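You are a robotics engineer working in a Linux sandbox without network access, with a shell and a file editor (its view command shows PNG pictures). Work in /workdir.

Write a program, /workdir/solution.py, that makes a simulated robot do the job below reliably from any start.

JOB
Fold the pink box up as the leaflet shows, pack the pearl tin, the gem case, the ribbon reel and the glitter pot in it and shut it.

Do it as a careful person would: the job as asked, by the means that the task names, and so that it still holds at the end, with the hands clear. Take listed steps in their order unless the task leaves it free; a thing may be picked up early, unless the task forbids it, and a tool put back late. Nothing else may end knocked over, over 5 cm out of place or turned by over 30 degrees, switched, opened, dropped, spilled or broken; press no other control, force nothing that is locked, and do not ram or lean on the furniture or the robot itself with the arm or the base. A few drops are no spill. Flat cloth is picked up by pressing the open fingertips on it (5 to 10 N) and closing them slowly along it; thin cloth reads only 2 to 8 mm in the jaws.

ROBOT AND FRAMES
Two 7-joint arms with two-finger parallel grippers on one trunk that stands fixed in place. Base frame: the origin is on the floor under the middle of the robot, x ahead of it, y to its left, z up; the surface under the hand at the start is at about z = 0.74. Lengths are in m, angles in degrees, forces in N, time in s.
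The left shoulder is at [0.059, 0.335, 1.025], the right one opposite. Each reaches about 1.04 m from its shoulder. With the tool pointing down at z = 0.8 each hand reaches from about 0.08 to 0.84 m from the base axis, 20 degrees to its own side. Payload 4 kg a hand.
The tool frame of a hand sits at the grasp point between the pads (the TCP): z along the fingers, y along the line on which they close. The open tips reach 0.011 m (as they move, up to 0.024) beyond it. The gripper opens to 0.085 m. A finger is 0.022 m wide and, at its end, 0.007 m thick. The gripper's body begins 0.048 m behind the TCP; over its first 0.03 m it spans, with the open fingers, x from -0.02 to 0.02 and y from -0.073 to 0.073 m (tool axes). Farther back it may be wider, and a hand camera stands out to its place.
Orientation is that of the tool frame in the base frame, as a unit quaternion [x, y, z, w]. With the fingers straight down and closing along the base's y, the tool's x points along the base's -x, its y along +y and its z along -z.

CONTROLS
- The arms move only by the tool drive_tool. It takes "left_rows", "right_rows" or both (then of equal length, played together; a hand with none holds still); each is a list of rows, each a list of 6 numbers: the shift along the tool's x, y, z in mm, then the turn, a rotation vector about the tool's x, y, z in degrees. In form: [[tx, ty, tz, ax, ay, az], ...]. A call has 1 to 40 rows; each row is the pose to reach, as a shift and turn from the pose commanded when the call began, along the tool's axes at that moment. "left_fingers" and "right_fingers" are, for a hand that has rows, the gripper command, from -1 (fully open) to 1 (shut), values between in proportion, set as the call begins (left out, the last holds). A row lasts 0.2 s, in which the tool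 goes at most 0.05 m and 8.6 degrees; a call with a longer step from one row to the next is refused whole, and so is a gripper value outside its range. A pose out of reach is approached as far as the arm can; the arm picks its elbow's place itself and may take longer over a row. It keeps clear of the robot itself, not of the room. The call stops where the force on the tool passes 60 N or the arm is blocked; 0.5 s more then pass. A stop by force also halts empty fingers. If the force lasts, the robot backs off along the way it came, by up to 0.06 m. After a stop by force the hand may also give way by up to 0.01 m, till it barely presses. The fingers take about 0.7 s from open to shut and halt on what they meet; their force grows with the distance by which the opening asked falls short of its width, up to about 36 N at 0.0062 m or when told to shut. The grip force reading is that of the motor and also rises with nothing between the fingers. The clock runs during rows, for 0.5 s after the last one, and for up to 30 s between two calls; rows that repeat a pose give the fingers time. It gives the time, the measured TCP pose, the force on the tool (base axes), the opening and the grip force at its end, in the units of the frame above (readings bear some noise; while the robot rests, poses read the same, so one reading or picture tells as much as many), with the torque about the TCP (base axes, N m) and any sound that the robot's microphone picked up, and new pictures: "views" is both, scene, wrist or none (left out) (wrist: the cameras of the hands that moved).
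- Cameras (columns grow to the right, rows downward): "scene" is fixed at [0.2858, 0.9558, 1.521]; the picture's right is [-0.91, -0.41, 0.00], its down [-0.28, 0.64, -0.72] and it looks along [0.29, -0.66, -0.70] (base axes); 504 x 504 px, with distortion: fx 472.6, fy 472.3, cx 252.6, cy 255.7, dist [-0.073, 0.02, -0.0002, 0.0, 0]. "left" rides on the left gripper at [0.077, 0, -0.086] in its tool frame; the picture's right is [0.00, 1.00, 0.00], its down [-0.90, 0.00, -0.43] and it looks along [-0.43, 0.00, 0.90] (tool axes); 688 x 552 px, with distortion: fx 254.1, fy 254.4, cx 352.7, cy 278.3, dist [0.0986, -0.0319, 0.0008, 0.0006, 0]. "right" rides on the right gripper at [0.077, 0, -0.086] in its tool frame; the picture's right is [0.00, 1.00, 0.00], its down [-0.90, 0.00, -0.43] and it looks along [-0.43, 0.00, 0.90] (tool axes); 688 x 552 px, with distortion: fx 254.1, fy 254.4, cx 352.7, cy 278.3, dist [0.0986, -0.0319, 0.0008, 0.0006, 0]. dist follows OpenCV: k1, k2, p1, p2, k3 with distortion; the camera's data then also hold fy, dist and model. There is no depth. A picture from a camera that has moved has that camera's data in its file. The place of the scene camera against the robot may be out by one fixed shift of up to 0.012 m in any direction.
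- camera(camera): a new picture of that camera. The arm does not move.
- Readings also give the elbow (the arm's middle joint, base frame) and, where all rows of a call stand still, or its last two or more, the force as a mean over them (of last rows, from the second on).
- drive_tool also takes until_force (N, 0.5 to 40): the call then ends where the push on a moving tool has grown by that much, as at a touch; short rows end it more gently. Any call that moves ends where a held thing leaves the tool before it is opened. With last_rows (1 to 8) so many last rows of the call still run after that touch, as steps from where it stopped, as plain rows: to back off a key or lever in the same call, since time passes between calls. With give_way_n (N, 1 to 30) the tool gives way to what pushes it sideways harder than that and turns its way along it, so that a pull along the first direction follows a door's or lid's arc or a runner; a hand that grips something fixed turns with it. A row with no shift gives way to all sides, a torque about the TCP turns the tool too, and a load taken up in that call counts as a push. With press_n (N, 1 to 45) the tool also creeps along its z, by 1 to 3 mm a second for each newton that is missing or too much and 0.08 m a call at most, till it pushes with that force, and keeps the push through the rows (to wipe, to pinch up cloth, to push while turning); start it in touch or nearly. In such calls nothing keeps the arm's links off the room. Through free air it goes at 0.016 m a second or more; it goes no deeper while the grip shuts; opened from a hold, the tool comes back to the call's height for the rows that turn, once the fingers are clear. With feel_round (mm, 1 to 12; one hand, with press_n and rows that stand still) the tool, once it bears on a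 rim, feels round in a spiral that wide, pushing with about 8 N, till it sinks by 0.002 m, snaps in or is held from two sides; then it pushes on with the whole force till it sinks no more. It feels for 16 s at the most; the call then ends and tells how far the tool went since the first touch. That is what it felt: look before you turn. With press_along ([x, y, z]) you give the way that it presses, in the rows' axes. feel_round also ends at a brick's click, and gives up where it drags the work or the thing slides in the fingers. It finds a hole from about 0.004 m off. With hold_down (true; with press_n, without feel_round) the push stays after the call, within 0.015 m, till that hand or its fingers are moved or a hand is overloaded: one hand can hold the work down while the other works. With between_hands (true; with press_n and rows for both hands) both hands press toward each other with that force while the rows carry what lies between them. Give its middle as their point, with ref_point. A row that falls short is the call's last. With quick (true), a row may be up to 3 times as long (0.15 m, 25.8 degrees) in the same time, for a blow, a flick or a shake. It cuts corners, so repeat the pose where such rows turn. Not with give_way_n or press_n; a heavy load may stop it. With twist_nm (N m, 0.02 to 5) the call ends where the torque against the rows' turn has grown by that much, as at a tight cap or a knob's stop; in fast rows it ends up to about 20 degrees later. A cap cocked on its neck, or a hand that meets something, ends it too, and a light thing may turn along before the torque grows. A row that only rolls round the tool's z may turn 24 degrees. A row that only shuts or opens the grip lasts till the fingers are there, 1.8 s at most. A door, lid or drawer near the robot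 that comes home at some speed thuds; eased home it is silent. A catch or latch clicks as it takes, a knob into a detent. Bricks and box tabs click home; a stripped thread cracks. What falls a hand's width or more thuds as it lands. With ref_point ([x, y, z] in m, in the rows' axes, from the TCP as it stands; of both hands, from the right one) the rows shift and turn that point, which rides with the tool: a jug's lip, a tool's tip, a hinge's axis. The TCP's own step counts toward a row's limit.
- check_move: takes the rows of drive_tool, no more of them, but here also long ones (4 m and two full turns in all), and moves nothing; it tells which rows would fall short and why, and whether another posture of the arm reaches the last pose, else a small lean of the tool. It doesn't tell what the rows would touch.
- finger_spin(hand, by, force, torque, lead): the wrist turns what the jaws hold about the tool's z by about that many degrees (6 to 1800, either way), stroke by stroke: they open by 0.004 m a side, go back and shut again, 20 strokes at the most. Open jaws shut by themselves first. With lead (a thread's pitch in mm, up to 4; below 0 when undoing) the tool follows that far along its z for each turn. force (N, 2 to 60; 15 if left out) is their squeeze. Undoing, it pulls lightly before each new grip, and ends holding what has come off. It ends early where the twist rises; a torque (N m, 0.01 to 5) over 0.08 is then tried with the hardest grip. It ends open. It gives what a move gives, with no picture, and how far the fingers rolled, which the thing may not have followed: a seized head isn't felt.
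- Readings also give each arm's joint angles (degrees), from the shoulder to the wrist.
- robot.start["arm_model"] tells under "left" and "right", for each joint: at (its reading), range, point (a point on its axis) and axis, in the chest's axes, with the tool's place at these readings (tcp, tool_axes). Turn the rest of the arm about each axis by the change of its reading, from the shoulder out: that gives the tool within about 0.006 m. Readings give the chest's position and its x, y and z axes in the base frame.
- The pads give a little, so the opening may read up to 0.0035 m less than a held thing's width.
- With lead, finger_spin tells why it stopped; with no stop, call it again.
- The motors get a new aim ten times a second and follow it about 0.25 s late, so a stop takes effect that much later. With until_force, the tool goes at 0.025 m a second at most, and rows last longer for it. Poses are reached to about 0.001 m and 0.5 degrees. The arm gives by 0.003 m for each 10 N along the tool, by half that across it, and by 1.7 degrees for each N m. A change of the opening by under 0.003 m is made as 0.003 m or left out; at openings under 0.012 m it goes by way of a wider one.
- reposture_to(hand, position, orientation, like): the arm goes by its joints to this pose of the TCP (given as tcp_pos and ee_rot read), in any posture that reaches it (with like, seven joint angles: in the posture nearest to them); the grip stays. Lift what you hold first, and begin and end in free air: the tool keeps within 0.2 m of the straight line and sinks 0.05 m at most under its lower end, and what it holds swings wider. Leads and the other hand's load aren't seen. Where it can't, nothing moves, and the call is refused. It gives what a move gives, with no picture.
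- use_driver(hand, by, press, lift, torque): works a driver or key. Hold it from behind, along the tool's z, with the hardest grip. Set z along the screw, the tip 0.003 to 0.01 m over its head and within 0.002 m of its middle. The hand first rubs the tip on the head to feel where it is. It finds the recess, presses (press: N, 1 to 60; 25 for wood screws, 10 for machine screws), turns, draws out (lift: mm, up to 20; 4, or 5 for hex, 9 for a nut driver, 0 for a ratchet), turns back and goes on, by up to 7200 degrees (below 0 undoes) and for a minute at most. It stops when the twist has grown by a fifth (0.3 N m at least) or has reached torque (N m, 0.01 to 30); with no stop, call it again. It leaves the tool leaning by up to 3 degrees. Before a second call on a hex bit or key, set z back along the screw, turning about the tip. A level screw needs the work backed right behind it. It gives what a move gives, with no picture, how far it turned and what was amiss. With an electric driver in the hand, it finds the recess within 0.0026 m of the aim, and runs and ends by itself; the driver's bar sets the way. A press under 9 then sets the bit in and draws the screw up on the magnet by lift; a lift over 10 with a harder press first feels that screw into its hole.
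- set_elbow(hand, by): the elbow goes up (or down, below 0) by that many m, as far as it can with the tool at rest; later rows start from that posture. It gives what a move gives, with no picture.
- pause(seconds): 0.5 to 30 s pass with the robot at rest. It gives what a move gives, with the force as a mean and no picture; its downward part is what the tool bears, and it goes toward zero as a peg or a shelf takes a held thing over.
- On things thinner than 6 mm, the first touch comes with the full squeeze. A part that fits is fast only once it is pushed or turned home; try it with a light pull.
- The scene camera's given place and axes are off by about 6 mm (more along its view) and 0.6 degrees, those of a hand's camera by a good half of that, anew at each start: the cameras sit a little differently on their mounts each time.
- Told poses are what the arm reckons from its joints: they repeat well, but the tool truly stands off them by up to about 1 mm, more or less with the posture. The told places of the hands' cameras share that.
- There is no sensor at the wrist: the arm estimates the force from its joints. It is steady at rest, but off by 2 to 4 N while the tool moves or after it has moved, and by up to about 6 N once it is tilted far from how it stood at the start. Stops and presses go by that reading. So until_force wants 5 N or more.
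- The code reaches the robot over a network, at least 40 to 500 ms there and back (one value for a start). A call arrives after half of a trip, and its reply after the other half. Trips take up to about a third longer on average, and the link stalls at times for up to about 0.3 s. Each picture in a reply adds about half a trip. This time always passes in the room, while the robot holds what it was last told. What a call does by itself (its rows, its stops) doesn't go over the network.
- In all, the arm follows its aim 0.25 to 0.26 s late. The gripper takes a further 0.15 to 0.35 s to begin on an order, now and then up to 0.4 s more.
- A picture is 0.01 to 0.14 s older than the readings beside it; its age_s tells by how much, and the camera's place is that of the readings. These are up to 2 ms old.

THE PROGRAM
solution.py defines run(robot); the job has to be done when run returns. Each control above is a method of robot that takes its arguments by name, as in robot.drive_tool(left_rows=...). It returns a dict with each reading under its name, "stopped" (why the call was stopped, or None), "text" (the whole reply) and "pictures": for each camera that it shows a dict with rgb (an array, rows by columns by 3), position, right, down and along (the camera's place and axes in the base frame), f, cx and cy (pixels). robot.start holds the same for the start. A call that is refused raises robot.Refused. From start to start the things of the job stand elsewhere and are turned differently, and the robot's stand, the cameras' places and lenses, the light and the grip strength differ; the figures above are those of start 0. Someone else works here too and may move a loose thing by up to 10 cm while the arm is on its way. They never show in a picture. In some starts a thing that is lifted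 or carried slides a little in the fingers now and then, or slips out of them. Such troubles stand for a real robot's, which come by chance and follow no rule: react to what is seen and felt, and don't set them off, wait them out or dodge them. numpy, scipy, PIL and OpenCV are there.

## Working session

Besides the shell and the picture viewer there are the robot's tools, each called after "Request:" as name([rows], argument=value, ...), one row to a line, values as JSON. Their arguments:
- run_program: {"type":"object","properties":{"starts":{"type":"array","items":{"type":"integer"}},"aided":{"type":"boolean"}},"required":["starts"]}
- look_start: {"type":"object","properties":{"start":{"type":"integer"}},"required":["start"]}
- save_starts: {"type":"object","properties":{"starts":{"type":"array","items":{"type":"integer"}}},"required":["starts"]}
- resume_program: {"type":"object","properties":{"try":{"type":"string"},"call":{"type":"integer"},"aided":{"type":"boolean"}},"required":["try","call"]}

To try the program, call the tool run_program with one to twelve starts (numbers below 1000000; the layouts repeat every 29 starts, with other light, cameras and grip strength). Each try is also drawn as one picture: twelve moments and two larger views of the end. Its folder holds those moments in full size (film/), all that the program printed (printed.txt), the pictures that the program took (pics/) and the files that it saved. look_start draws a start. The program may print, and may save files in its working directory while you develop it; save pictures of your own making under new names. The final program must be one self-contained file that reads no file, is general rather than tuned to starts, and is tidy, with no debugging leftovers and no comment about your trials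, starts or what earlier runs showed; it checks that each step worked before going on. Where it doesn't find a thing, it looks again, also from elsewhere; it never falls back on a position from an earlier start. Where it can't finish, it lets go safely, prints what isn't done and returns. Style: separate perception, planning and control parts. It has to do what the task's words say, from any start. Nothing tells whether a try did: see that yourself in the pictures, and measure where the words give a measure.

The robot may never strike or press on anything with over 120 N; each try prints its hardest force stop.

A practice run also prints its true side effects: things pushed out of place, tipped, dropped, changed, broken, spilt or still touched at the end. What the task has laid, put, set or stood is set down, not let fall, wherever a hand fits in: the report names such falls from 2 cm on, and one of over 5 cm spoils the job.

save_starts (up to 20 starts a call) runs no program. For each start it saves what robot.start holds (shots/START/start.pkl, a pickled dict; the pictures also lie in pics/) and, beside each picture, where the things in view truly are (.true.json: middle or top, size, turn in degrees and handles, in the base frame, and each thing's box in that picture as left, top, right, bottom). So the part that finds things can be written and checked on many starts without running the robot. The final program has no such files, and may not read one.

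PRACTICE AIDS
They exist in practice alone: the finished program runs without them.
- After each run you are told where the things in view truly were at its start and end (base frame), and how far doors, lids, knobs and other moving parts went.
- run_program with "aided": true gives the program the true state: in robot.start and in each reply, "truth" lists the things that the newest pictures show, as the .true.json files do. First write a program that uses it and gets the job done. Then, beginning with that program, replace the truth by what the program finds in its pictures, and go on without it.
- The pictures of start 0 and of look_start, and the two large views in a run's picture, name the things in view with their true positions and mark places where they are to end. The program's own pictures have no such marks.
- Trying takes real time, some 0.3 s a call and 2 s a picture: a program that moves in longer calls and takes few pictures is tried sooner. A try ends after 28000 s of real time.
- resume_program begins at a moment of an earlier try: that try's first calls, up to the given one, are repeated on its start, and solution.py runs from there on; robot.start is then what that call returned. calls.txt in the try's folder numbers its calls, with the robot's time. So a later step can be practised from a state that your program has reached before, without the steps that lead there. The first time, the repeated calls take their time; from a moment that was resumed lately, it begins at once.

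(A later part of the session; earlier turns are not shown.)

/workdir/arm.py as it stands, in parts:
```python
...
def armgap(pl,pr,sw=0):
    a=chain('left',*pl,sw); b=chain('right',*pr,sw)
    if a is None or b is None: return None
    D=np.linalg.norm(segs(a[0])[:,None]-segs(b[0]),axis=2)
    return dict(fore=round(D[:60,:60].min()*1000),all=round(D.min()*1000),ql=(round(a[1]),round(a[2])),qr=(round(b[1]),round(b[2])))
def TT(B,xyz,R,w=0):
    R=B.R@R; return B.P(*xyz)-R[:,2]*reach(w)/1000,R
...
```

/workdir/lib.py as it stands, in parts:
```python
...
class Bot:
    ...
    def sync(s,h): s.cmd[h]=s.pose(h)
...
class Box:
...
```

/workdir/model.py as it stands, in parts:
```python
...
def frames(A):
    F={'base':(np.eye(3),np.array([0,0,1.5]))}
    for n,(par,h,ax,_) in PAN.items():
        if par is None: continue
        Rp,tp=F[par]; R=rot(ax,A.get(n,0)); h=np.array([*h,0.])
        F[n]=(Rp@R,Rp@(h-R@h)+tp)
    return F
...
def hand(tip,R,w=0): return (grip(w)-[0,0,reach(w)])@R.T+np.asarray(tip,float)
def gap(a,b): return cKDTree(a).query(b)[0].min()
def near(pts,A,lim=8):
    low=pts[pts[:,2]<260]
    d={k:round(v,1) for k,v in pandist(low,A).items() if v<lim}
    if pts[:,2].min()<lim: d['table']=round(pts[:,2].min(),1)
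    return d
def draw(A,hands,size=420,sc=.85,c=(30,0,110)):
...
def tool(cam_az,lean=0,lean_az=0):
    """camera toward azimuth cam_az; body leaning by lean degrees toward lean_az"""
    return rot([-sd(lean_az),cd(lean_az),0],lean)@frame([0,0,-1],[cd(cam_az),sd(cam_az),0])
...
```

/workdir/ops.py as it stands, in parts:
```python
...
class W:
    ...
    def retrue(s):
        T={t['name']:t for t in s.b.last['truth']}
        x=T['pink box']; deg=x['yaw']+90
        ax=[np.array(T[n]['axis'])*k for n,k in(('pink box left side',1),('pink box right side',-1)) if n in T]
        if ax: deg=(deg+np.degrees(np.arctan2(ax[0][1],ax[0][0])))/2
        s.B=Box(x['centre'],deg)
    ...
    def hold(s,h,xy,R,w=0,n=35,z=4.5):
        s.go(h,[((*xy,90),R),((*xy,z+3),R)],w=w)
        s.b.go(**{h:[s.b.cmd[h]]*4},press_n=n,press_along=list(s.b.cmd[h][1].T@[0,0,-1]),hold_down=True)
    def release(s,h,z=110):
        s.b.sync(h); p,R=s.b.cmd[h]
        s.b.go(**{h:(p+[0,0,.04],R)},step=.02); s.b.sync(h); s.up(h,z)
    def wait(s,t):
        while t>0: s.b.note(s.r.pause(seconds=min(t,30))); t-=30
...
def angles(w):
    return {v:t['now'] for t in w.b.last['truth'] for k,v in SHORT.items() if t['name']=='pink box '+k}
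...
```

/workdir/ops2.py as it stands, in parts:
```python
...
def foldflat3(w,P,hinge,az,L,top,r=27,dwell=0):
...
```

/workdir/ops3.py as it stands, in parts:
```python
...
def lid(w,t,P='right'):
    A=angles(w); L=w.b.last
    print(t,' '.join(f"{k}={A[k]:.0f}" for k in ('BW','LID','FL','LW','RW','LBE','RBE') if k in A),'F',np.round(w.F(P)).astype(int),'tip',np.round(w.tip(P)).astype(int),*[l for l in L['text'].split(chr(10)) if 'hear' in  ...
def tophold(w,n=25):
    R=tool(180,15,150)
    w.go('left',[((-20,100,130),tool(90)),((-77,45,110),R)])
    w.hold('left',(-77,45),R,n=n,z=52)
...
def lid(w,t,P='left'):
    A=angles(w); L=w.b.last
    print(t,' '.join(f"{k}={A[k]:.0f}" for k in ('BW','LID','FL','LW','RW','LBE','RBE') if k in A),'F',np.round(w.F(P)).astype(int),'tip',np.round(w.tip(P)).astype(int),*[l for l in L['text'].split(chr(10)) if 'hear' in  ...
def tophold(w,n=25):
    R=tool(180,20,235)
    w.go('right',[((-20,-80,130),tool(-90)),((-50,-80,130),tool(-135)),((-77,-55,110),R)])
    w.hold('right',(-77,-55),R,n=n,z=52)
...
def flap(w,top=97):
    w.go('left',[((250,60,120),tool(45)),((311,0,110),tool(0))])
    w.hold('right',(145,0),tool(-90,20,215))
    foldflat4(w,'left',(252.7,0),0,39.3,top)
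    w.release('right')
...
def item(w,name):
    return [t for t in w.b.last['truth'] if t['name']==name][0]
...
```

View /workdir/runs/046_start9/film.png

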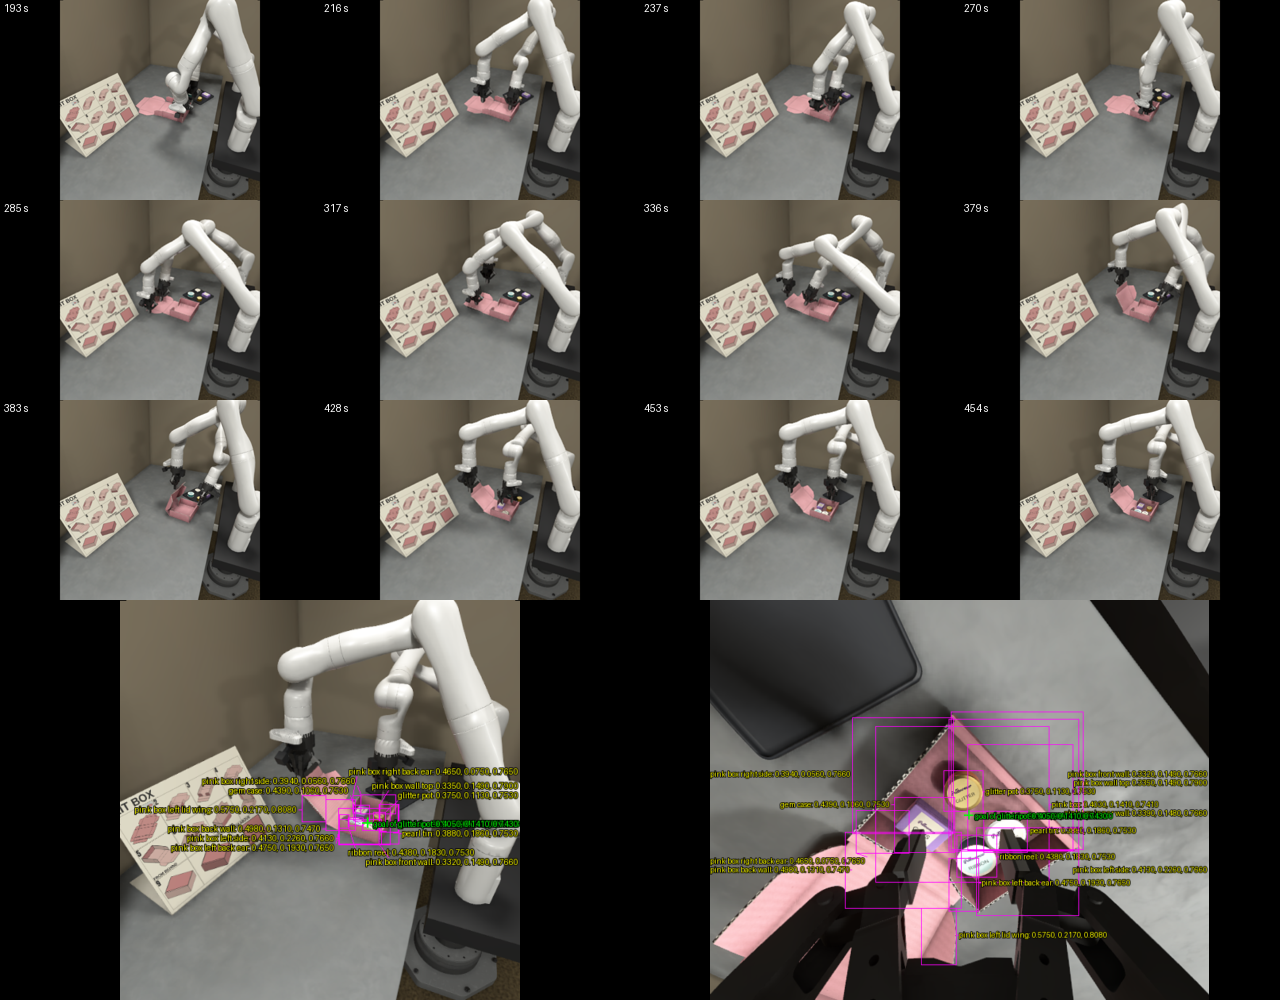

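```bash
cd /workdir && cat >> ops3.py <<'E'
def lidraise(w):
    P='left'; Q0=rot([1,0,0],4); h=np.array([71.5,0,1.5]); g=np.array([195,82,1.5])+Q0[:,2]*16
    def at(a,lean,pull=0):
        Q=rot([0,-1,0],a); return h+Q@(g-h+[pull,0,0]),Q@Q0@tool(0,lean,0)
    c,R=at(0,22); o=np.array([0,1.,0])
    w.go(P,[(c-R[:,2]*90+o*8,R),(c+o*8,R)],w=60,step=.03)
    w.go(P,[(c,R)]*5,w=0); lid(w,'grip'); print(w.b.last['left_grip_width'])
    w.go(P,[at(a,22,1) for a in list(range(6,61,6))+[50,40,30,24]],step=.015); lid(w,'lift')
    w.go(P,[at(24,22)]*3+[at(24,52)],w=14); lid(w,'loose')
    w.go(P,[at(24,52)]*4,w=0); lid(w,'grip'); print(w.b.last['left_grip_width'])
    w.go(P,[at(a,52,1) for a in list(range(30,91,6))+[92]],step=.015); lid(w,'up'); w.b.cam('scene'); lid(w,'up')
    w.wait(15)
    w.go(P,[at(a,52) for a in (80,70,60,52)],step=.015)
    c,R=at(52,52); w.go(P,[(c,R)]*4+[(c-R[:,2]*70,R)],w=60,step=.03); lid(w,'free')
def pack(w,T):
    P='right'
    for name,xy,wd in(('gem case',(27,-37),40),('pearl tin',(29,32),50),('ribbon reel',(-29,32),50),('glitter pot',(-31,-37),42)):
        t=T[name]; c=w.B.loc(t['centre']); a=180
        if name=='gem case':
            a=t['yaw']-w.B.deg; a=(a-90)%180+90
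        R=tool(a); op=wd+16
        w.go(P,[((c[0],c[1],90),R),((c[0],c[1],11.5),R)],w=op)
        w.w[P]=wd; w.b.go(right=[w.b.cmd[P]]*3,rf=1)
        R2=tool(180)
        w.go(P,[((c[0],c[1],90),R),((*xy,90),R2)])
        w.go(P,[((*xy,16),R2)]); w.go(P,[((*xy,10),R2)],step=.004); print(name,w.F(P))
        w.go(P,[((*xy,10),R2)]*3+[((*xy,100),R2)],w=wd+6)
def lidpt(bw,ld,r=105): return np.array([71.5+48*cd(bw)+r*cd(bw+ld),0,1.5+48*sd(bw)+r*sd(bw+ld)])
def both(w,seq,**kw):
    paths={}
    for h,s in(('left',1),('right',-1)):
        paths[h]=[]
        for c,y,lean,toe in seq:
            R=rot([0,1,0],lean)@tool(s*90,toe,s*90)
            paths[h].append(w.T(h,c+[0,s*y,0]+R[:,2]*22+R[:,0]*11,R))
    w.b.go(**paths,**kw)
def lid2(w,t):
    A=angles(w); x=item(w,'pink box')
    print(t,' '.join(f"{k}={A[k]:.0f}" for k in ('BW','LID','FL','LW','RW','LBE','RBE') if k in A),'F',np.round(w.F('left')).astype(int),np.round(w.F('right')).astype(int),'box',np.round(w.B.loc(x['centre'])),x['tilt'])
def tuck(w,a0=52):
    c=lidpt(a0,0); y=73
    w.go('right',[((0,-150,150),tool(90)),((80,-150,170),tool(0)),((150,-150,170),tool(-90))],w=0)
    w.go('left',[((150,150,200),tool(90))],w=0)
    both(w,[(c+[0,0,60],135,8,0),(c,130,8,0),(c,90,8,0)],step=.02); both(w,[(c,y,8,0)],step=.005); lid2(w,'squeezed')
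    for bw,ld,lean,toe,dn in((66,0,0,0,0),(76,12,-8,0,2),(84,22,-14,0,4),(92,30,-15,2,4),(92,36,-15,6,4),(92,44,-15,6,3),(92,52,-15,6,2),(92,60,-15,6,2)):
        both(w,[(lidpt(bw,ld)-[0,0,dn],y,lean,toe)],step=.008,turn=4); lid2(w,(bw,ld))
        if max(abs(w.F(h)[2]) for h in OTHER)>20: break
    w.b.cam('scene'); lid2(w,'held')
    c=lidpt(bw,ld)
    both(w,[(c,100,lean,toe)],step=.005); both(w,[(c+[0,0,120],120,0,0)]); lid2(w,'free'); w.wait(5); w.b.cam('scene'); lid2(w,'free')
E
cat > solution.py <<'E'
import sys; sys.path.insert(0,'/workdir')
from ops3 import *
def run(robot):
    w=W(robot); w.retrue()
    T={'pearl tin':dict(centre=[0.371,-0.152,0.754]),'gem case':dict(centre=[0.296,-0.114,0.754],yaw=153),'ribbon reel':dict(centre=[0.409,-0.078,0.754]),'glitter pot':dict(centre=[0.335,-0.039,0.754])}
    w.go('left',[((220,80,130),tool(0))])
    tophold(w); lidraise(w); w.release('right'); w.go('left',[((150,180,200),tool(90))]); w.retrue()
    pack(w,T); w.retrue(); tuck(w)
E
sed -n 150,166p runs/046_start9/calls.txt
```

```text
150 341.3 s drive_tool
151 343.2 s drive_tool
152 345.4 s drive_tool
153 347.0 s drive_tool
154 353.3 s drive_tool
155 356.9 s drive_tool
156 358.2 s drive_tool
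157 359.8 s drive_tool
158 362.3 s drive_tool
159 364.1 s drive_tool
160 367.5 s drive_tool
161 369.5 s drive_tool
162 371.9 s drive_tool
163 375.1 s drive_tool
164 378.7 s drive_tool
165 382.3 s drive_tool
166 382.6 s camera
```

Request:
resume_program(try="046_start9", call=152, aided=true)

```text
start 9: the program ran to its end; ended at 501 s after 60 calls; force stops 0; side effects: none; picture: runs/047_start9/film.png
truly, at the start (base frame, m): pink box middle [0.382, 0.194, 0.741], turned -94.0 degrees; pearl tin middle [0.371, -0.152, 0.754], turned 153.0 degrees; pink box inside top [0.383, 0.194, 0.743], turned -94.0 degrees; gem case middle [0.296, -0.114, 0.754], turned 153.0 degrees; ribbon reel middle [0.409, -0.078, 0.754], turned 153.0 degrees; glitter pot middle [0.335, -0.039, 0.754], turned 153.0 degrees; pink box back wall middle [0.477, 0.187, 0.741], turned to -0.0 degrees (shut 90.0, open 0.0); pink box left back ear middle [0.484, 0.298, 0.741], turned to 0.0 degrees (shut 90.0, open 0.0); pink box lid middle [0.567, 0.181, 0.741], turned to 0.0 degrees (shut 90.0, open 0.0); pink box left lid wing middle [0.577, 0.281, 0.741], turned to 0.0 degrees (shut 90.0, open 0.0); pink box left side middle [0.389, 0.304, 0.741], turned to 0.0 degrees (shut 90.0, open 0.0); pink box right back ear middle [0.469, 0.077, 0.741], turned to 0.0 degrees (shut 90.0, open 0.0); pink box right lid wing middle [0.564, 0.081, 0.741], turned to 0.0 degrees (shut 90.0, open 0.0); pink box lid flap middle [0.653, 0.175, 0.741], turned to 0.0 degrees (shut 90.0, open 0.0); pink box right side middle [0.374, 0.083, 0.741], turned to 0.0 degrees (shut 90.0, open 0.0); supplies tray middle [0.353, -0.096, 0.745], turned 153.0 degrees
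truly, at the end (base frame, m): pink box middle [0.374, 0.108, 0.741], turned -94.0 degrees; pearl tin middle [0.403, 0.138, 0.753], turned 158.0 degrees; pink box inside top [0.375, 0.108, 0.743], turned -94.0 degrees; gem case middle [0.398, 0.069, 0.753], turned 175.0 degrees; ribbon reel middle [0.347, 0.143, 0.753], turned 157.0 degrees; glitter pot middle [0.34, 0.074, 0.753], turned 157.0 degrees; pink box right lid wing middle [0.511, 0.01, 0.835], turned to 69.6 degrees (shut 90.0, open 0.0); pink box right side middle [0.367, 0.022, 0.766], turned to 91.3 degrees (shut 90.0, open 0.0); pink box left lid wing middle [0.526, 0.19, 0.833], turned to 54.0 degrees (shut 90.0, open 0.0); pink box wall top middle [0.305, 0.113, 0.79], turned to 86.8 degrees (shut 90.0, open 0.0); pink box right back ear middle [0.434, 0.045, 0.765], turned to 97.7 degrees (shut 90.0, open 0.0); pink box left side middle [0.38, 0.194, 0.766], turned to 91.3 degrees (shut 90.0, open 0.0); pink box inner wall middle [0.309, 0.113, 0.766], turned to 92.3 degrees (shut 90.0, open 0.0); pink box front wall middle [0.302, 0.113, 0.766], turned to 89.4 degrees (shut 90.0, open 0.0); pink box left back ear middle [0.443, 0.162, 0.765], turned to 95.6 degrees (shut 90.0, open 0.0); pink box lid middle [0.527, 0.097, 0.821], turned to 1.5 degrees (shut 90.0, open 0.0)
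truly, parts that move: pink box back wall turns from 90 (shut) to 0 (open) degrees: -0 at the start, -0.2 to 88.8 on the way, 42.9 at the end; pink box left back ear turns from 90 (shut) to 0 (open) degrees: 0 at the start, -10.4 to 161.8 on the way, 95.6 at the end; pink box lid turns from 90 (shut) to 0 (open) degrees: 0 at the start, -2.4 to 2.9 on the way, 1.5 at the end; pink box left lid wing turns from 90 (shut) to 0 (open) degrees: 0 at the start, 0 to 101 on the way, 54 at the end; pink box left side turns from 90 (shut) to 0 (open) degrees: 0 at the start, 0 to 91.6 on the way, 91.3 at the end; pink box right back ear turns from 90 (shut) to 0 (open) degrees: 0 at the start, -8.9 to 163.7 on the way, 97.7 at the end; pink box right lid wing turns from 90 (shut) to 0 (open) degrees: 0 at the start, 0 to 125.1 on the way, 69.6 at the end; pink box lid flap turns from 90 (shut) to 0 (open) degrees: 0 at the start, 0 to 101.5 on the way, 49.7 at the end
grip BW=-0 LID=0 FL=50 LW=93 LBE=96 F [-1  1  5] tip [196  79  20]
0.0031
lift BW=21 LID=3 FL=50 LW=94 LBE=96 F [0 4 1] tip [179  81  66]
loose BW=20 LID=1 FL=50 LW=73 LBE=96 F [-1  0  0] tip [179  81  66]
grip BW=17 LID=2 FL=50 LW=94 LBE=96 F [-4 -2 -1] tip [177  80  65]
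0.0031
up LID=-2 FL=50 LW=94 LBE=96 F [4 4 2] tip [ 52  84 125]
up BW=89 LID=-2 FL=50 LW=94 LBE=96 F [4 4 2] tip [ 52  84 125]
free LID=2 FL=50 LW=52 LBE=96 RBE=98 F [-1  1  0] tip [135  79 178]
gem case [ 0.245  -1.5811  0.3   ]
pearl tin [ 0.206  -0.6764 -1.8   ]
ribbon reel [-0.3855 -2.0836 -1.7   ]
glitter pot [ 1.3167 -1.3139 -1.1   ]
squeezed BW=38 LID=1 FL=50 LW=98 RW=118 LBE=96 RBE=98 F [-1  8  0] [ 1 -7 -1] box [-2. -8.  2.] 0
(66, 0) BW=49 LID=1 FL=50 LW=92 RW=125 LBE=96 RBE=98 F [0 4 0] [ 0 -5 -1] box [ -7. -12.   2.] 0
(76, 12) BW=57 LID=3 FL=50 LW=87 RW=124 LBE=96 RBE=98 F [-1  2  1] [ 1 -3 -2] box [-23. -25.   2.] 0
(84, 22) BW=43 LID=2 FL=50 LW=54 RW=70 LBE=96 RBE=98 F [0 0 2] [ 0 -1 -3] box [-26. -38.   1.] 0
(92, 30) BW=43 LID=2 LW=54 RW=70 LBE=96 RBE=98 F [-1  3  2] [ 1 -1  2] box [-26. -38.   1.] 0
(92, 36) BW=43 LID=2 LW=54 RW=70 LBE=96 RBE=98 F [1 0 3] [ 0 -3 -1] box [-26. -38.   1.] 0
(92, 44) BW=43 LID=2 LW=54 RW=70 LBE=96 RBE=98 F [-1  1  2] [0 0 1] box [-26. -38.   1.] 0
(92, 52) BW=43 LW=54 RW=70 LBE=96 RBE=98 F [0 2 0] [-2  0 -1] box [-26. -38.   1.] 0
(92, 60) BW=43 LW=54 RW=70 LBE=96 RBE=98 F [-1  1  3] [ 0 -1 -1] box [-26. -38.   1.] 0
held BW=43 LW=54 LBE=96 RBE=98 F [-1  1  3] [ 0 -1 -1] box [-26. -38.   1.] 0
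free LID=2 LW=54 RW=70 LBE=96 RBE=98 F [-2  2  1] [ 1 -2 -1] box [-26. -38.   1.] 0
free LID=2 LW=54 RW=70 LBE=96 RBE=98 F [-2  2  1] [ 1 -2 -1] box [-26. -38.   1.] 0
```

```bash
cd /workdir && sed -n 188,213p runs/047_start9/calls.txt | tr '\n' ';'
sed -i 's/def tuck(w,a0=52)/def tuck(w,a0=42)/; s/for bw,ld,lean,toe,dn in((66,0,0,0,0)/for bw,ld,lean,toe,dn in((54,0,4,0,0),(66,0,-3,0,0)/' ops3.py
cat > solution.py <<'E'
import sys; sys.path.insert(0,'/workdir')
from ops3 import *
def run(robot):
    w=W(robot); w.retrue(); lid2(w,'start'); tuck(w)
E
```

```text
188 447.6 s drive_tool;189 450.7 s drive_tool;190 452.5 s drive_tool;191 454.8 s drive_tool;192 456.2 s drive_tool;193 457.4 s drive_tool;194 460.5 s drive_tool;195 465.7 s drive_tool;196 470.0 s drive_tool;197 471.7 s drive_tool;198 474.2 s drive_tool;199 475.8 s drive_tool;200 477.6 s drive_tool;201 479.8 s drive_tool;202 481.6 s drive_tool;203 483.4 s drive_tool;204 485.3 s drive_tool;205 487.3 s drive_tool;206 488.6 s drive_tool;207 489.8 s drive_tool;208 490.1 s camera;209 492.3 s drive_tool;210 494.9 s drive_tool;211 500.7 s pause;212 501.0 s camera;
```

Request:
resume_program(try="047_start9", call=194, aided=true)

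```text
start 9: the program ran to its end; ended at 501 s after 19 calls; force stops 0; side effects: kit box is still touched; picture: runs/048_start9/film.png
truly, at the start (base frame, m): pink box middle [0.382, 0.194, 0.741], turned -94.0 degrees; pearl tin middle [0.371, -0.152, 0.754], turned 153.0 degrees; pink box inside top [0.383, 0.194, 0.743], turned -94.0 degrees; gem case middle [0.296, -0.114, 0.754], turned 153.0 degrees; ribbon reel middle [0.409, -0.078, 0.754], turned 153.0 degrees; glitter pot middle [0.335, -0.039, 0.754], turned 153.0 degrees; pink box back wall middle [0.477, 0.187, 0.741], turned to -0.0 degrees (shut 90.0, open 0.0); pink box left back ear middle [0.484, 0.298, 0.741], turned to 0.0 degrees (shut 90.0, open 0.0); pink box lid middle [0.567, 0.181, 0.741], turned to 0.0 degrees (shut 90.0, open 0.0); pink box left lid wing middle [0.577, 0.281, 0.741], turned to 0.0 degrees (shut 90.0, open 0.0); pink box left side middle [0.389, 0.304, 0.741], turned to 0.0 degrees (shut 90.0, open 0.0); pink box right back ear middle [0.469, 0.077, 0.741], turned to 0.0 degrees (shut 90.0, open 0.0); pink box right lid wing middle [0.564, 0.081, 0.741], turned to 0.0 degrees (shut 90.0, open 0.0); pink box lid flap middle [0.653, 0.175, 0.741], turned to 0.0 degrees (shut 90.0, open 0.0); pink box right side middle [0.374, 0.083, 0.741], turned to 0.0 degrees (shut 90.0, open 0.0); supplies tray middle [0.353, -0.096, 0.745], turned 153.0 degrees
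truly, at the end (base frame, m): pink box middle [0.194, 0.174, 0.741], turned -98.0 degrees; pearl tin middle [0.228, 0.202, 0.753], turned 154.0 degrees; pink box inside top [0.195, 0.174, 0.743], turned -98.0 degrees; gem case middle [0.218, 0.134, 0.753], turned 172.0 degrees; ribbon reel middle [0.171, 0.21, 0.753], turned 154.0 degrees; glitter pot middle [0.16, 0.142, 0.753], turned 153.0 degrees; pink box left lid wing middle [0.365, 0.244, 0.811], turned to 52.4 degrees (shut 90.0, open 0.0); pink box right lid wing middle [0.339, 0.06, 0.811], turned to 53.0 degrees (shut 90.0, open 0.0); pink box lid flap middle [0.408, 0.144, 0.862], turned to 49.7 degrees (shut 90.0, open 0.0); pink box lid middle [0.36, 0.151, 0.798], turned to 26.9 degrees (shut 90.0, open 0.0); pink box left back ear middle [0.267, 0.223, 0.765], turned to 95.5 degrees (shut 90.0, open 0.0); pink box right back ear middle [0.249, 0.106, 0.765], turned to 97.6 degrees (shut 90.0, open 0.0); supplies tray middle [0.353, -0.096, 0.745], turned 153.0 degrees; pink box back wall middle [0.288, 0.161, 0.748], turned to 15.1 degrees (shut 90.0, open 0.0); pink box right side middle [0.182, 0.089, 0.766], turned to 91.3 degrees (shut 90.0, open 0.0); pink box left side middle [0.206, 0.259, 0.766], turned to 91.2 degrees (shut 90.0, open 0.0)
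truly, parts that move: pink box back wall turns from 90 (shut) to 0 (open) degrees: -0 at the start, -0.2 to 88.8 on the way, 15.1 at the end; pink box left back ear turns from 90 (shut) to 0 (open) degrees: 0 at the start, 0 to 95.8 on the way, 95.5 at the end; pink box lid turns from 90 (shut) to 0 (open) degrees: 0 at the start, -2.4 to 60 on the way, 26.9 at the end; pink box left lid wing turns from 90 (shut) to 0 (open) degrees: 0 at the start, 0 to 94.5 on the way, 52.4 at the end; pink box left side turns from 90 (shut) to 0 (open) degrees: 0 at the start, 0 to 91.4 on the way, 91.2 at the end; pink box right back ear turns from 90 (shut) to 0 (open) degrees: 0 at the start, 0 to 97.9 on the way, 97.6 at the end; pink box right lid wing turns from 90 (shut) to 0 (open) degrees: 0 at the start, 0 to 93.5 on the way, 53 at the end; pink box lid flap turns from 90 (shut) to 0 (open) degrees: 0 at the start, 0 to 49.9 on the way, 49.7 at the end
start BW=42 LW=52 RW=47 LBE=96 RBE=98 F [-1  1  1] [ 0 -2 -2] box [0. 0. 1.] 0
squeezed BW=34 LID=3 FL=50 LW=94 RW=91 LBE=96 RBE=98 F [-2 18  1] [  0 -17   1] box [-7. -2.  2.] 0
(54, 0) BW=41 LID=-2 FL=50 LW=94 RW=92 LBE=96 RBE=98 F [ 0 14 -1] [  1 -16  -2] box [-18.  -3.   6.] 3
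(66, 0) BW=46 LID=-1 FL=50 LW=91 RW=93 LBE=96 RBE=98 F [-1 14  0] [  2 -17  -1] box [-31.  -2.   7.] 4
(76, 12) BW=50 LID=-0 FL=50 LW=91 RW=93 LBE=96 RBE=98 F [-1 16  1] [  0 -18  -3] box [-68.  -1.   8.] 5
(84, 22) BW=59 LID=2 FL=50 LW=91 RW=94 LBE=96 RBE=98 F [ 0 19  2] [  1 -17   0] box [-94.  -2.   2.] 1
(92, 30) BW=43 LID=17 FL=50 LW=89 RW=90 LBE=96 RBE=98 F [ 1 20  5] [  3 -21   4] box [-137.   -5.    1.] 0
(92, 36) BW=34 LID=27 FL=50 LW=85 RW=86 LBE=96 RBE=98 F [-1 21  3] [  3 -20   4] box [-152.   -6.    1.] 0
(92, 44) BW=22 LID=39 FL=50 LW=85 RW=86 LBE=96 RBE=98 F [ 0 22  3] [  2 -22   5] box [-167.   -6.    2.] 0
(92, 52) BW=8 LID=52 FL=50 LW=85 RW=86 LBE=96 RBE=98 F [-1 22  1] [  2 -20   3] box [-180.   -7.    2.] 0
(92, 60) BW=-0 LID=60 FL=50 LW=85 RW=86 LBE=96 RBE=98 F [ 2 25 16] [  6 -24  12] box [-185.   -6.    2.] 0
held BW=-0 LID=60 FL=50 LW=85 RW=86 LBE=96 RBE=98 F [ 2 25 16] [  6 -24  12] box [-185.   -6.    2.] 0
free BW=15 LID=27 FL=50 LW=52 RW=53 LBE=96 RBE=98 F [-1  2  1] [ 0  0 -1] box [-214.   -1.    2.] 0
free BW=15 LID=27 FL=50 LW=52 RW=53 LBE=96 RBE=98 F [-1  2  1] [ 0  0 -1] box [-214.   -1.    1.] 0
```

```bash
cd /workdir && cat >> ops3.py <<'E'
def wing(w,s,top=175,dwell=9):
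    P='left' if s>0 else 'right'; H=OTHER[P]
    w.go(P,[((200,s*145,110),tool(s*90))])
    w.hold(H,(200,-s*25),tool(-s*90,15,-s*90))
    foldflat3(w,P,(200,s*82),s*90,40,top,dwell=dwell)
    w.release(H)
def onflap(bw,ld,fl,R,r,y=-20,extra=(0,0,0)):
    Rp,tp=frames(dict(BW=bw,LID=ld,FL=fl))['FL']
    Q=Rp@np.array([252.7+r,y,-1.5])+tp
    C=np.array([R@[a,b,0] for a in(-11,11) for b in(-5.3,5.3)])
    c=C[np.argmax(C@Rp[:,2])]*[1,0,1]
    return Q-c+extra,R
def lid2(w,t):
    A=angles(w); x=item(w,'pink box')
    print(t,' '.join(f"{k}={A[k]:.0f}" for k in ('BW','LID','FL','LW','RW') if k in A),'F',np.round(w.F('left')).astype(int),np.round(w.F('right')).astype(int),'box',np.round(w.B.loc(x['centre'])),x['tilt'],*[l for l in w.b.last['text'].split(chr(10)) if 'hear' in l])
def shut1(w):
    P='right'
    w.go('left',[((-55,120,130),tool(90,20,90))],w=0)
    w.hold('left',(-55,90),tool(90,20,90),z=52,n=20)
    R=tool(180,20,270)
    p,_=onflap(30,0,50,R,28,-40)
    w.go(P,[((60,-130,200),tool(180)),(p+[0,0,90],R),(p,R)],w=0); lid2(w,'behind')
    for seq in(((38,0,50),(46,0,50),(54,2,52),(62,4,53)),((70,5,54),(78,6,55),(85,7,56),(91,8,57)),((92,16,57),(92,25,57))):
        w.go(P,[onflap(*a,R,29,-40) for a in seq],step=.015); lid2(w,seq[-1])
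    for ld,lean,az,r,y in((36,15,260,30,-35),(48,10,235,20,-30),(60,10,180,24,-20)):
        w.go(P,[onflap(91,ld,57,tool(180,lean,az),r,y)],step=.01); lid2(w,ld)
def shut2(w):
    P='right'; H='left'; R=tool(180,15,180); RB=tool(0,12,0)
    w.release(H,130); lid2(w,'rel')
    w.go(H,[((40,130,150),tool(45)),((100,0,130),RB),((96,-10,32),RB),((85,-10,32),RB)],step=.03); lid2(w,'stop')
    for ld,fl,ex in((60,70,2),(60,85,4),(61,98,6),(62,108,7),(68,108,7),(73,108,7),(76,108,7)):
        w.b.go(right=w.T(P,*onflap(90,ld,fl,R,24,extra=(ex*.6,0,0))),left=w.T(H,(85-ex*.6,-10,32),RB),step=.005); lid2(w,(ld,fl)); print(np.round(w.tip(P)))
    w.b.go(right=[w.b.cmd[P]]*4,press_n=12,press_along=list(w.b.cmd[P][1].T@[0,0,-1]),hold_down=True); lid2(w,'pinned'); print(np.round(w.tip(P)))
    RB=tool(0,12,45)
    w.go(H,[((92,-10,32),RB),((92,10,90),RB),((20,30,90),RB),((20,30,59),RB)],step=.02); lid2(w,'lid')
    w.b.sync(P); p,Rr=w.b.cmd[P]
    w.b.go(right=(p+w.B.V(-.012,0,.04),Rr),step=.02); w.b.sync(P); w.go(P,[((-100,-60,130),R)]); lid2(w,'away')
    w.go(H,[((-10,30,52),RB),((-10,30,48),RB)],step=.005); lid2(w,'press'); w.wait(10)
    w.go(H,[((-10,30,70),RB),((-10,30,150),RB)],step=.01); lid2(w,'free'); w.wait(30); w.b.cam('scene'); lid2(w,'free'); w.b.cam('right')
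E
cat > solution.py <<'E'
import sys; sys.path.insert(0,'/workdir')
from ops3 import *
def run(robot):
    w=W(robot); w.retrue()
    T={'pearl tin':dict(centre=[0.371,-0.152,0.754]),'gem case':dict(centre=[0.296,-0.114,0.754],yaw=153),'ribbon reel':dict(centre=[0.409,-0.078,0.754]),'glitter pot':dict(centre=[0.335,-0.039,0.754])}
    wing(w,1); w.retrue(); wing(w,-1); w.retrue(); flap(w); w.retrue()
    w.go('left',[((220,80,130),tool(0))])
    tophold(w); lidraise(w); w.release('right'); w.go('left',[((150,180,200),tool(90))]); w.retrue()
    pack(w,T); w.retrue(); shut1(w); shut2(w)
E
sed -i 's/Q0=rot(\[1,0,0\],4)/Q0=rot([1,0,0],9)/; s/(c-R\[:,2\]\*90+o\*8,R),(c+o\*8,R)\],w=60/(c-R[:,2]*90,R),(c,R)],w=30/; s/\[(c-R\[:,2\]\*70,R)\],w=60,step=.03); lid(w,.free.)$/[(c-R[:,2]*70,R)],w=30,step=.03); lid(w,"free")/' ops3.py
sed -n 112,126p runs/046_start9/calls.txt | tr '\n' ';'; head -12 runs/046_start9/printed.txt
```

```text
112 246.9 s drive_tool;113 248.5 s drive_tool;114 250.8 s drive_tool;115 254.2 s drive_tool;116 270.0 s pause;117 272.8 s drive_tool;118 274.0 s drive_tool;119 275.1 s drive_tool;120 277.6 s drive_tool;121 279.8 s drive_tool;122 281.3 s drive_tool;123 283.2 s drive_tool;124 284.6 s drive_tool;125 287.2 s drive_tool;126 291.0 s drive_tool;## carried FW=89 LS=89 RS=89 WT=87 IW=92 LFE=90 LBE=-10 RBE=-9 ([0.4, 0.14], -8.0, 0) F [-1  2  0] [-1 -1 -1]
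[108. 108.   7.] [32. 60.  7.]
## over FW=89 LS=92 RS=89 WT=87 IW=92 LFE=90 LBE=162 RBE=-9 ([0.4, 0.141], -8.0, 0) F [ 0 -1  1] [-5 -7 25]
## free FW=89 LS=92 RS=89 WT=87 IW=92 LFE=90 LBE=96 RBE=-9 ([0.401, 0.142], -8.0, 0) F [-1  2  1] [-4 -5 24]
[ 108. -108.    7.] [ 32. -60.   7.]
## over FW=89 LS=92 RS=92 WT=87 IW=92 LFE=90 LBE=96 RBE=164 ([0.4, 0.141], -8.0, 0) F [-3  2 24] [ 1 -1 -2]
## free FW=89 LS=92 RS=92 WT=87 IW=92 LFE=90 LBE=96 RBE=98 ([0.401, 0.141], -8.0, 0) F [-3  2 24] [ 1 -1  0]
edge 2.9 [-2. 14.  6.]
## lift LS=92 RS=92 IW=92 LBE=96 RBE=98 LW=33 ([0.402, 0.143], -8.0, 0) F [ 0 13  3] [-12  -8  34]
## over LS=92 RS=92 IW=92 LBE=96 RBE=98 LW=101 ([0.403, 0.143], -8.0, 0) F [-1  4  4] [-11  -8  33]
## free LS=91 RS=92 IW=92 LBE=96 RBE=98 LW=50 ([0.403, 0.143], -8.0, 0) F [0 1 1] [-11  -8  33]
t=296.3 right p=[0.5938 0.0819 0.7815] err=[ -2.3  -1.6 -26. ] aerr=0.6 F=[0.5, -0.9, -2.4] w=0.0 q=[  29   58   -7   65   -8   48 -125]
```

```bash
cd /workdir && cat > tmp/a2.py <<'E'
import sys; sys.path.insert(0,'/workdir')
from ops3 import *
from model import *
from arm import *
A0=dict(LS=91,RS=91,LFE=90,RFE=90,LBE=96,RBE=96,FW=89,WT=88,IW=91,LW=98,RW=98)
B=Box((.405,.143),-8); ims=[]
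def chk(bw,ld,fl,F,H,show=0):
    A=dict(A0,BW=bw,LID=ld,FL=fl); f=hand(*F); h=hand(*H)
    print(bw,ld,fl,np.round(F[0]),near(f,A,6),near(h,A,6),round(gap(f,h)),armgap(TT(B,*H),TT(B,*F)))
    if show: ims.append(draw(A,[f,h]))
H=((-55,90,51),tool(90,20,90)); R=tool(180,20,270)
for a in((30,0,50),(42,0,50),(70,5,54),(91,8,57),(92,25,57)): chk(*a,onflap(*a,R,29,-40),H,a[0]==42)
for ld,lean,az,r,y in((36,15,260,30,-35),(48,10,235,20,-30),(60,10,180,24,-20)): chk(91,ld,57,onflap(91,ld,57,tool(180,lean,az),r,y),H)
R=tool(180,15,180); H=((85,-10,32),tool(0,12,0))
for ld,fl in((60,70),(62,108),(68,108),(73,108),(76,108)): chk(90,ld,fl,onflap(90,ld,fl,R,24),H,ld==76)
chk(90,81,100,onflap(90,76,108,R,24),((20,30,59),tool(0,12,45)))
cv2.imwrite('tmp/v.png',np.vstack(ims))
E
python tmp/a2.py
```

```text
30 0 50 [246. -40. 119.] {'FL': -1.5} {'LS': 1.9, 'WT': 5.8, 'IW': 5.0} 226 {'fore': 441, 'all': 392, 'ql': (129, 32), 'qr': (55, 61)}
42 0 50 [218. -40. 154.] {'FL': -0.0} {'LS': 1.9, 'WT': 5.8, 'IW': 5.0} 218 {'fore': 429, 'all': 379, 'ql': (129, 32), 'qr': (59, 61)}
70 5 54 [116. -40. 201.] {'FL': 0.0} {'LS': 1.9, 'WT': 5.8, 'IW': 5.0} 179 {'fore': 386, 'all': 327, 'ql': (129, 32), 'qr': (76, 56)}
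91 8 57 [ 35. -40. 196.] {'FL': -0.0} {'LS': 1.9, 'WT': 5.8, 'IW': 5.0} 134 {'fore': 352, 'all': 291, 'ql': (129, 32), 'qr': (89, 48)}
92 25 57 [ -8. -40. 174.] {'FL': 0.0} {'LS': 1.9, 'WT': 5.8, 'IW': 5.0} 119 {'fore': 339, 'all': 274, 'ql': (129, 32), 'qr': (96, 42)}
91 36 57 [-51. -35. 156.] {'FL': -0.0} {'LS': 1.9, 'WT': 5.8, 'IW': 5.0} 99 {'fore': 303, 'all': 247, 'ql': (129, 32), 'qr': (97, 41)}
91 48 57 [-60. -30. 132.] {'FL': -0.0} {'LS': 1.9, 'WT': 5.8, 'IW': 5.0} 74 {'fore': 269, 'all': 219, 'ql': (129, 32), 'qr': (93, 45)}
91 60 57 [-79. -20. 102.] {'FL': 0.0} {'LS': 1.9, 'WT': 5.8, 'IW': 5.0, 'LW': 5.2} 41 {'fore': 223, 'all': 184, 'ql': (129, 32), 'qr': (86, 53)}
90 60 70 [-74. -20.  99.] {'FL': -0.0} {'BW': 1.2, 'LID': 5.4} 128 {'fore': 117, 'all': 117, 'ql': (84, 60), 'qr': (88, 51)}
90 62 108 [-62. -20.  86.] {'FL': -0.0} {'BW': 1.2, 'LID': 5.4} 114 {'fore': 125, 'all': 125, 'ql': (84, 60), 'qr': (88, 49)}
90 68 108 [-66. -20.  73.] {'FL': 0.0} {'BW': 1.2, 'LID': 5.6} 114 {'fore': 131, 'all': 131, 'ql': (84, 60), 'qr': (89, 47)}
90 73 108 [-68. -20.  62.] {'FL': 0.0} {'BW': 1.2, 'LID': 5.7} 114 {'fore': 136, 'all': 136, 'ql': (84, 60), 'qr': (90, 46)}
90 76 108 [-68. -20.  55.] {'FW': 3.6, 'WT': 2.5, 'IW': 5.0, 'LID': 5.4, 'FL': -0.0} {'BW': 1.2, 'LID': 5.8} 113 {'fore': 139, 'all': 139, 'ql': (84, 60), 'qr': (90, 45)}
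90 81 100 [-68. -20.  55.] {'FW': 3.6, 'WT': 2.5, 'IW': 5.0, 'LID': 0.4, 'FL': -1.5} {'LID': -1.1} 49 {'fore': 190, 'all': 172, 'ql': (105, 47), 'qr': (90, 45)}
```

```bash
cd /workdir && python - <<'E'
s=open('ops3.py').read()
s=s.replace("P='right'; H='left'; R=tool(180,15,180); RB=tool(0,12,0)","P='right'; H='left'; R=tool(180,17,205); RB=tool(0,18,55)")
s=s.replace("(60,10,180,24,-20)):\n        w.go(P","(60,12,205,24,-20)):\n        w.go(P")
s=s.replace("((96,-10,32),RB),((85,-10,32),RB)","((96,-20,32),RB),((85,-20,32),RB)").replace("(85-ex*.6,-10,32)","(85-ex*.6,-20,32)").replace("[((92,-10,32),RB),","[((92,-20,32),RB),")
open('ops3.py','w').write(s)
E
```

```text
(no output)
```

Request:
resume_program(try="046_start9", call=119, aided=true)

```text
start 9: the program ran to its end; ended at 584 s after 107 calls; force stops 0; side effects: none; picture: runs/049_start9/film.png
truly, at the start (base frame, m): pink box middle [0.382, 0.194, 0.741], turned -94.0 degrees; pearl tin middle [0.371, -0.152, 0.754], turned 153.0 degrees; pink box inside top [0.383, 0.194, 0.743], turned -94.0 degrees; gem case middle [0.296, -0.114, 0.754], turned 153.0 degrees; ribbon reel middle [0.409, -0.078, 0.754], turned 153.0 degrees; glitter pot middle [0.335, -0.039, 0.754], turned 153.0 degrees; pink box back wall middle [0.477, 0.187, 0.741], turned to -0.0 degrees (shut 90.0, open 0.0); pink box left back ear middle [0.484, 0.298, 0.741], turned to 0.0 degrees (shut 90.0, open 0.0); pink box lid middle [0.567, 0.181, 0.741], turned to 0.0 degrees (shut 90.0, open 0.0); pink box left lid wing middle [0.577, 0.281, 0.741], turned to 0.0 degrees (shut 90.0, open 0.0); pink box left side middle [0.389, 0.304, 0.741], turned to 0.0 degrees (shut 90.0, open 0.0); pink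 box right back ear middle [0.469, 0.077, 0.741], turned to 0.0 degrees (shut 90.0, open 0.0); pink box right lid wing middle [0.564, 0.081, 0.741], turned to 0.0 degrees (shut 90.0, open 0.0); pink box lid flap middle [0.653, 0.175, 0.741], turned to 0.0 degrees (shut 90.0, open 0.0); pink box right side middle [0.374, 0.083, 0.741], turned to 0.0 degrees (shut 90.0, open 0.0); supplies tray middle [0.353, -0.096, 0.745], turned 153.0 degrees
truly, at the end (base frame, m): pink box middle [0.403, 0.145, 0.741], turned -98.0 degrees; pearl tin middle [0.436, 0.174, 0.753], turned 152.0 degrees; pink box inside top [0.405, 0.145, 0.743], turned -98.0 degrees; gem case middle [0.426, 0.106, 0.753], turned 173.0 degrees; ribbon reel middle [0.38, 0.181, 0.753], turned 153.0 degrees; glitter pot middle [0.368, 0.113, 0.753], turned 153.0 degrees; pink box wall top middle [0.335, 0.154, 0.79], turned to 86.7 degrees (shut 90.0, open 0.0); pink box front wall middle [0.332, 0.155, 0.766], turned to 89.4 degrees (shut 90.0, open 0.0); pink box inner wall middle [0.339, 0.154, 0.766], turned to 92.4 degrees (shut 90.0, open 0.0); pink box left side middle [0.415, 0.231, 0.766], turned to 91.2 degrees (shut 90.0, open 0.0); pink box left front ear middle [0.343, 0.211, 0.765], turned to 89.6 degrees (shut 90.0, open 0.0); pink box left back ear middle [0.476, 0.196, 0.765], turned to 95.7 degrees (shut 90.0, open 0.0); pink box right side middle [0.392, 0.06, 0.766], turned to 91.2 degrees (shut 90.0, open 0.0); pink box right back ear middle [0.46, 0.078, 0.765], turned to 97.8 degrees (shut 90.0, open 0.0); pink box back wall middle [0.498, 0.133, 0.742], turned to 0.0 degrees (shut 90.0, open 0.0); supplies tray middle [0.353, -0.096, 0.745], turned 153.0 degrees
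truly, parts that move: pink box back wall turns from 90 (shut) to 0 (open) degrees: -0 at the start, -0.4 to 0.1 on the way, 0 at the end; pink box left back ear turns from 90 (shut) to 0 (open) degrees: 0 at the start, -10.4 to 161.8 on the way, 95.7 at the end; pink box lid turns from 90 (shut) to 0 (open) degrees: 0 at the start, -0.1 to 0.2 on the way, -0 at the end; pink box left lid wing turns from 90 (shut) to 0 (open) degrees: 0 at the start, -0.1 to 0.3 on the way, 0.3 at the end; pink box left side turns from 90 (shut) to 0 (open) degrees: 0 at the start, 0 to 91.6 on the way, 91.2 at the end; pink box right back ear turns from 90 (shut) to 0 (open) degrees: 0 at the start, -8.9 to 163.7 on the way, 97.8 at the end; pink box right lid wing turns from 90 (shut) to 0 (open) degrees: 0 at the start, 0 to 172 on the way, 103 at the end; pink box lid flap turns from 90 (shut) to 0 (open) degrees: 0 at the start, 0 to 101.6 on the way, 49.8 at the end
] [-10  -9  34]
## over LS=91 RS=91 IW=92 LBE=96 RBE=98 RW=103 FL=102 ([0.404, 0.147], -8.0, 0) F [2 0 2] [-10  -9  34]
## free LS=91 RS=91 IW=92 LBE=96 RBE=98 RW=103 FL=50 ([0.404, 0.147], -8.0, 0) F [-2  2  0] [-10  -9  34]
t=370.8 right p=[0.5389 0.1199 0.781 ] err=[ -2.1  -3.9 -25.8] aerr=1.2 F=[-0.9, -2.3, 0.8] w=0.0 q=[  49   51    6   82    4   28 -148]
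grip BW=-0 LID=0 FL=50 LW=0 LBE=96 F [-1  1  2] tip [194  79  17]
0.0
lift BW=-0 LID=0 FL=50 LW=0 LBE=96 F [-2  0  0] tip [178  80  67]
loose BW=-0 LID=0 FL=50 LW=0 LBE=96 F [-1  0  1] tip [177  80  66]
grip BW=-0 LID=0 FL=50 LW=0 LBE=96 F [-2  0  1] tip [177  80  66]
0.0
up BW=-0 LBE=96 RBE=98 F [1 1 3] tip [ 50  79 126]
up BW=-0 LBE=96 RBE=98 F [1 1 3] tip [ 50  79 126]
free BW=-0 LW=0 LBE=96 RBE=98 F [-1  0  2] tip [135  73 178]
gem case [ 0.1748 -0.5826 -0.7   ]
pearl tin [-0.5684 -1.0802 -2.1   ]
ribbon reel [ 0.4615 -1.2518 -0.8   ]
glitter pot [ 1.1323 -1.7714 -1.6   ]
behind BW=0 LID=0 FL=50 RW=103 F [-3  4 20] [ 2 -1 -1] box [0. 0. 2.] 0
(62, 4, 53) BW=0 RW=103 F [-2  4 20] [ 0  0 -1] box [0. 0. 2.] 0
(91, 8, 57) BW=0 RW=103 F [-2  4 20] [ 1 -1  0] box [ 0. -1.  2.] 0
(92, 25, 57) BW=0 LW=0 F [-2  4 20] [-1  0 -1] box [ 0. -1.  2.] 0
36 BW=0 LW=0 F [-2  4 20] [0 0 0] box [ 0. -1.  2.] 0
48 BW=0 LW=0 F [-2  3 20] [ 0 -2  0] box [ 0. -1.  2.] 0
60 BW=0 LW=0 F [-2  4 20] [-1 -1 -1] box [ 0. -1.  2.] 0
rel BW=0 F [-1  2 -1] [ 0 -3 -1] box [ 0. -1.  1.] 0
stop BW=0 LID=-0 RW=103 F [0 2 1] [ 0 -3 -1] box [ 0. -1.  1.] 0
(60, 70) BW=0 LID=-0 RW=103 F [-1  2  1] [ 0  0 -1] box [ 0. -1.  1.] 0
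[-72. -20.  99.]
(60, 85) BW=0 LID=-0 RW=103 F [-1  3  1] [-1  0  0] box [ 0. -1.  1.] 0
[-67. -20.  95.]
(61, 98) BW=0 LID=-0 RW=103 F [-1  3  1] [0 0 1] box [ 0. -1.  1.] 0
[-62. -20.  90.]
(62, 108) BW=0 LID=-0 RW=103 F [-1  3  1] [ 1 -2  0] box [ 0. -1.  1.] 0
[-58. -20.  86.]
(68, 108) BW=0 LID=-0 RW=103 F [-1  3  1] [ 0 -1  0] box [ 0. -1.  1.] 0
[-62. -20.  73.]
(73, 108) BW=0 LID=-0 RW=103 F [-1  3  1] [-1  0  0] box [ 0. -1.  1.] 0
[-63. -20.  62.]
(76, 108) BW=0 LID=-0 RW=103 F [-1  3  1] [-1 -1 -2] box [ 0. -1.  1.] 0
[-63. -20.  55.]
pinned BW=0 LID=-0 RW=103 F [-1  3  1] [-1 -6 13] box [ 0. -1.  1.] 0
[-64. -19.  52.]
lid BW=0 LID=-0 F [0 1 2] [-1 -4 11] box [ 0. -1.  1.] 0
away BW=0 LID=-0 F [0 0 1] [ 1 -1 -1] box [ 0. -1.  1.] 0
press BW=0 LID=-0 F [-1  0  1] [ 2  0 -1] box [ 0. -1.  1.] 0
free BW=0 F [-1  2  0] [ 2  0 -1] box [ 0. -1.  1.] 0
free BW=0 F [-1  2 -1] [ 2  0 -1] box [ 0. -1.  1.] 0
```

```bash
cd /workdir && head -14 runs/049_start9/printed.txt | cut -c1-160; sed -n 120,156p runs/049_start9/calls.txt | tr '\n' ';'
```

```text
edge 2.7 [-1. 15.  6.]
## one LS=92 RS=92 IW=92 LBE=96 RBE=98 ([0.402, 0.143], -8.0, 0) F [-5 -1  9] [-11  -9  33]
## lift LS=92 RS=92 IW=92 LBE=96 RBE=98 ([0.403, 0.143], -8.0, 0) F [-1  0  1] [-10  -8  33]
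## over LS=91 RS=92 IW=92 LBE=96 RBE=98 ([0.403, 0.143], -8.0, 0) F [-1  0  1] [-10  -8  33]
## free LS=91 RS=92 IW=92 LBE=96 RBE=98 ([0.403, 0.143], -8.0, 0) F [-1  1  1] [-11  -8  34]
t=310.1 right p=[0.594  0.0828 0.7819] err=[ -2.4  -2.4 -25.7] aerr=0.6 F=[-0.1, -1.4, -0.3] w=0.0 q=[  29   58   -7   65   -7   48 -126]
edge 0.2 [ -3. -15.   7.]
## one LS=91 RS=91 LBE=96 RBE=98 RW=1 ([0.403, 0.143], -8.0, 0) F [-11   7  35] [-1  0  2]
## lift LS=91 RS=91 LBE=96 RBE=98 RW=31 ([0.404, 0.143], -8.0, 0) F [-10   8  34] [ -3 -14   1]
## over LS=91 RS=91 IW=92 LBE=96 RBE=98 RW=172 ([0.404, 0.143], -8.0, 0) F [-9  7 34] [-1 -3  4]
## free LS=91 RS=91 IW=92 LBE=96 RBE=98 RW=103 ([0.404, 0.143], -8.0, 0) F [-9  7 34] [ 0 -2 -1]
t=346.7 left p=[0.6052 0.1453 0.7875] err=[ -2.   -1.  -20.4] aerr=0.5 F=[-0.4, 1.2, 1.3] w=0.0 q=[ 15  51   7  80 -26  52 -75]
edge 1.3 [17.  1.  1.]
## lift LS=91 RS=91 IW=92 LBE=96 RBE=98 RW=103 FL=46 ([0.404, 0.147], -8.0, 0) F [9 0 4] [-10  -9  34]
120 277.3 s drive_tool;121 279.7 s drive_tool;122 281.3 s drive_tool;123 283.1 s drive_tool;124 284.5 s drive_tool;125 287.1 s drive_tool;126 291.0 s drive_tool;127 295.2 s drive_tool;128 305.0 s pause;129 308.9 s drive_tool;130 310.1 s drive_tool;131 311.5 s drive_tool;132 313.6 s drive_tool;133 316.4 s drive_tool;134 318.0 s drive_tool;135 319.8 s drive_tool;136 321.2 s drive_tool;137 323.8 s drive_tool;138 327.6 s drive_tool;139 331.7 s drive_tool;140 341.5 s pause;141 345.4 s drive_tool;142 346.7 s drive_tool;143 348.1 s drive_tool;144 351.3 s drive_tool;145 354.2 s drive_tool;146 355.9 s drive_tool;147 357.7 s drive_tool;148 359.1 s drive_tool;149 361.7 s drive_tool;150 365.4 s drive_tool;151 367.9 s drive_tool;152 369.7 s drive_tool;153 370.8 s drive_tool;154 372.3 s drive_tool;155 373.7 s drive_tool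;156 379.9 s drive_tool;
```

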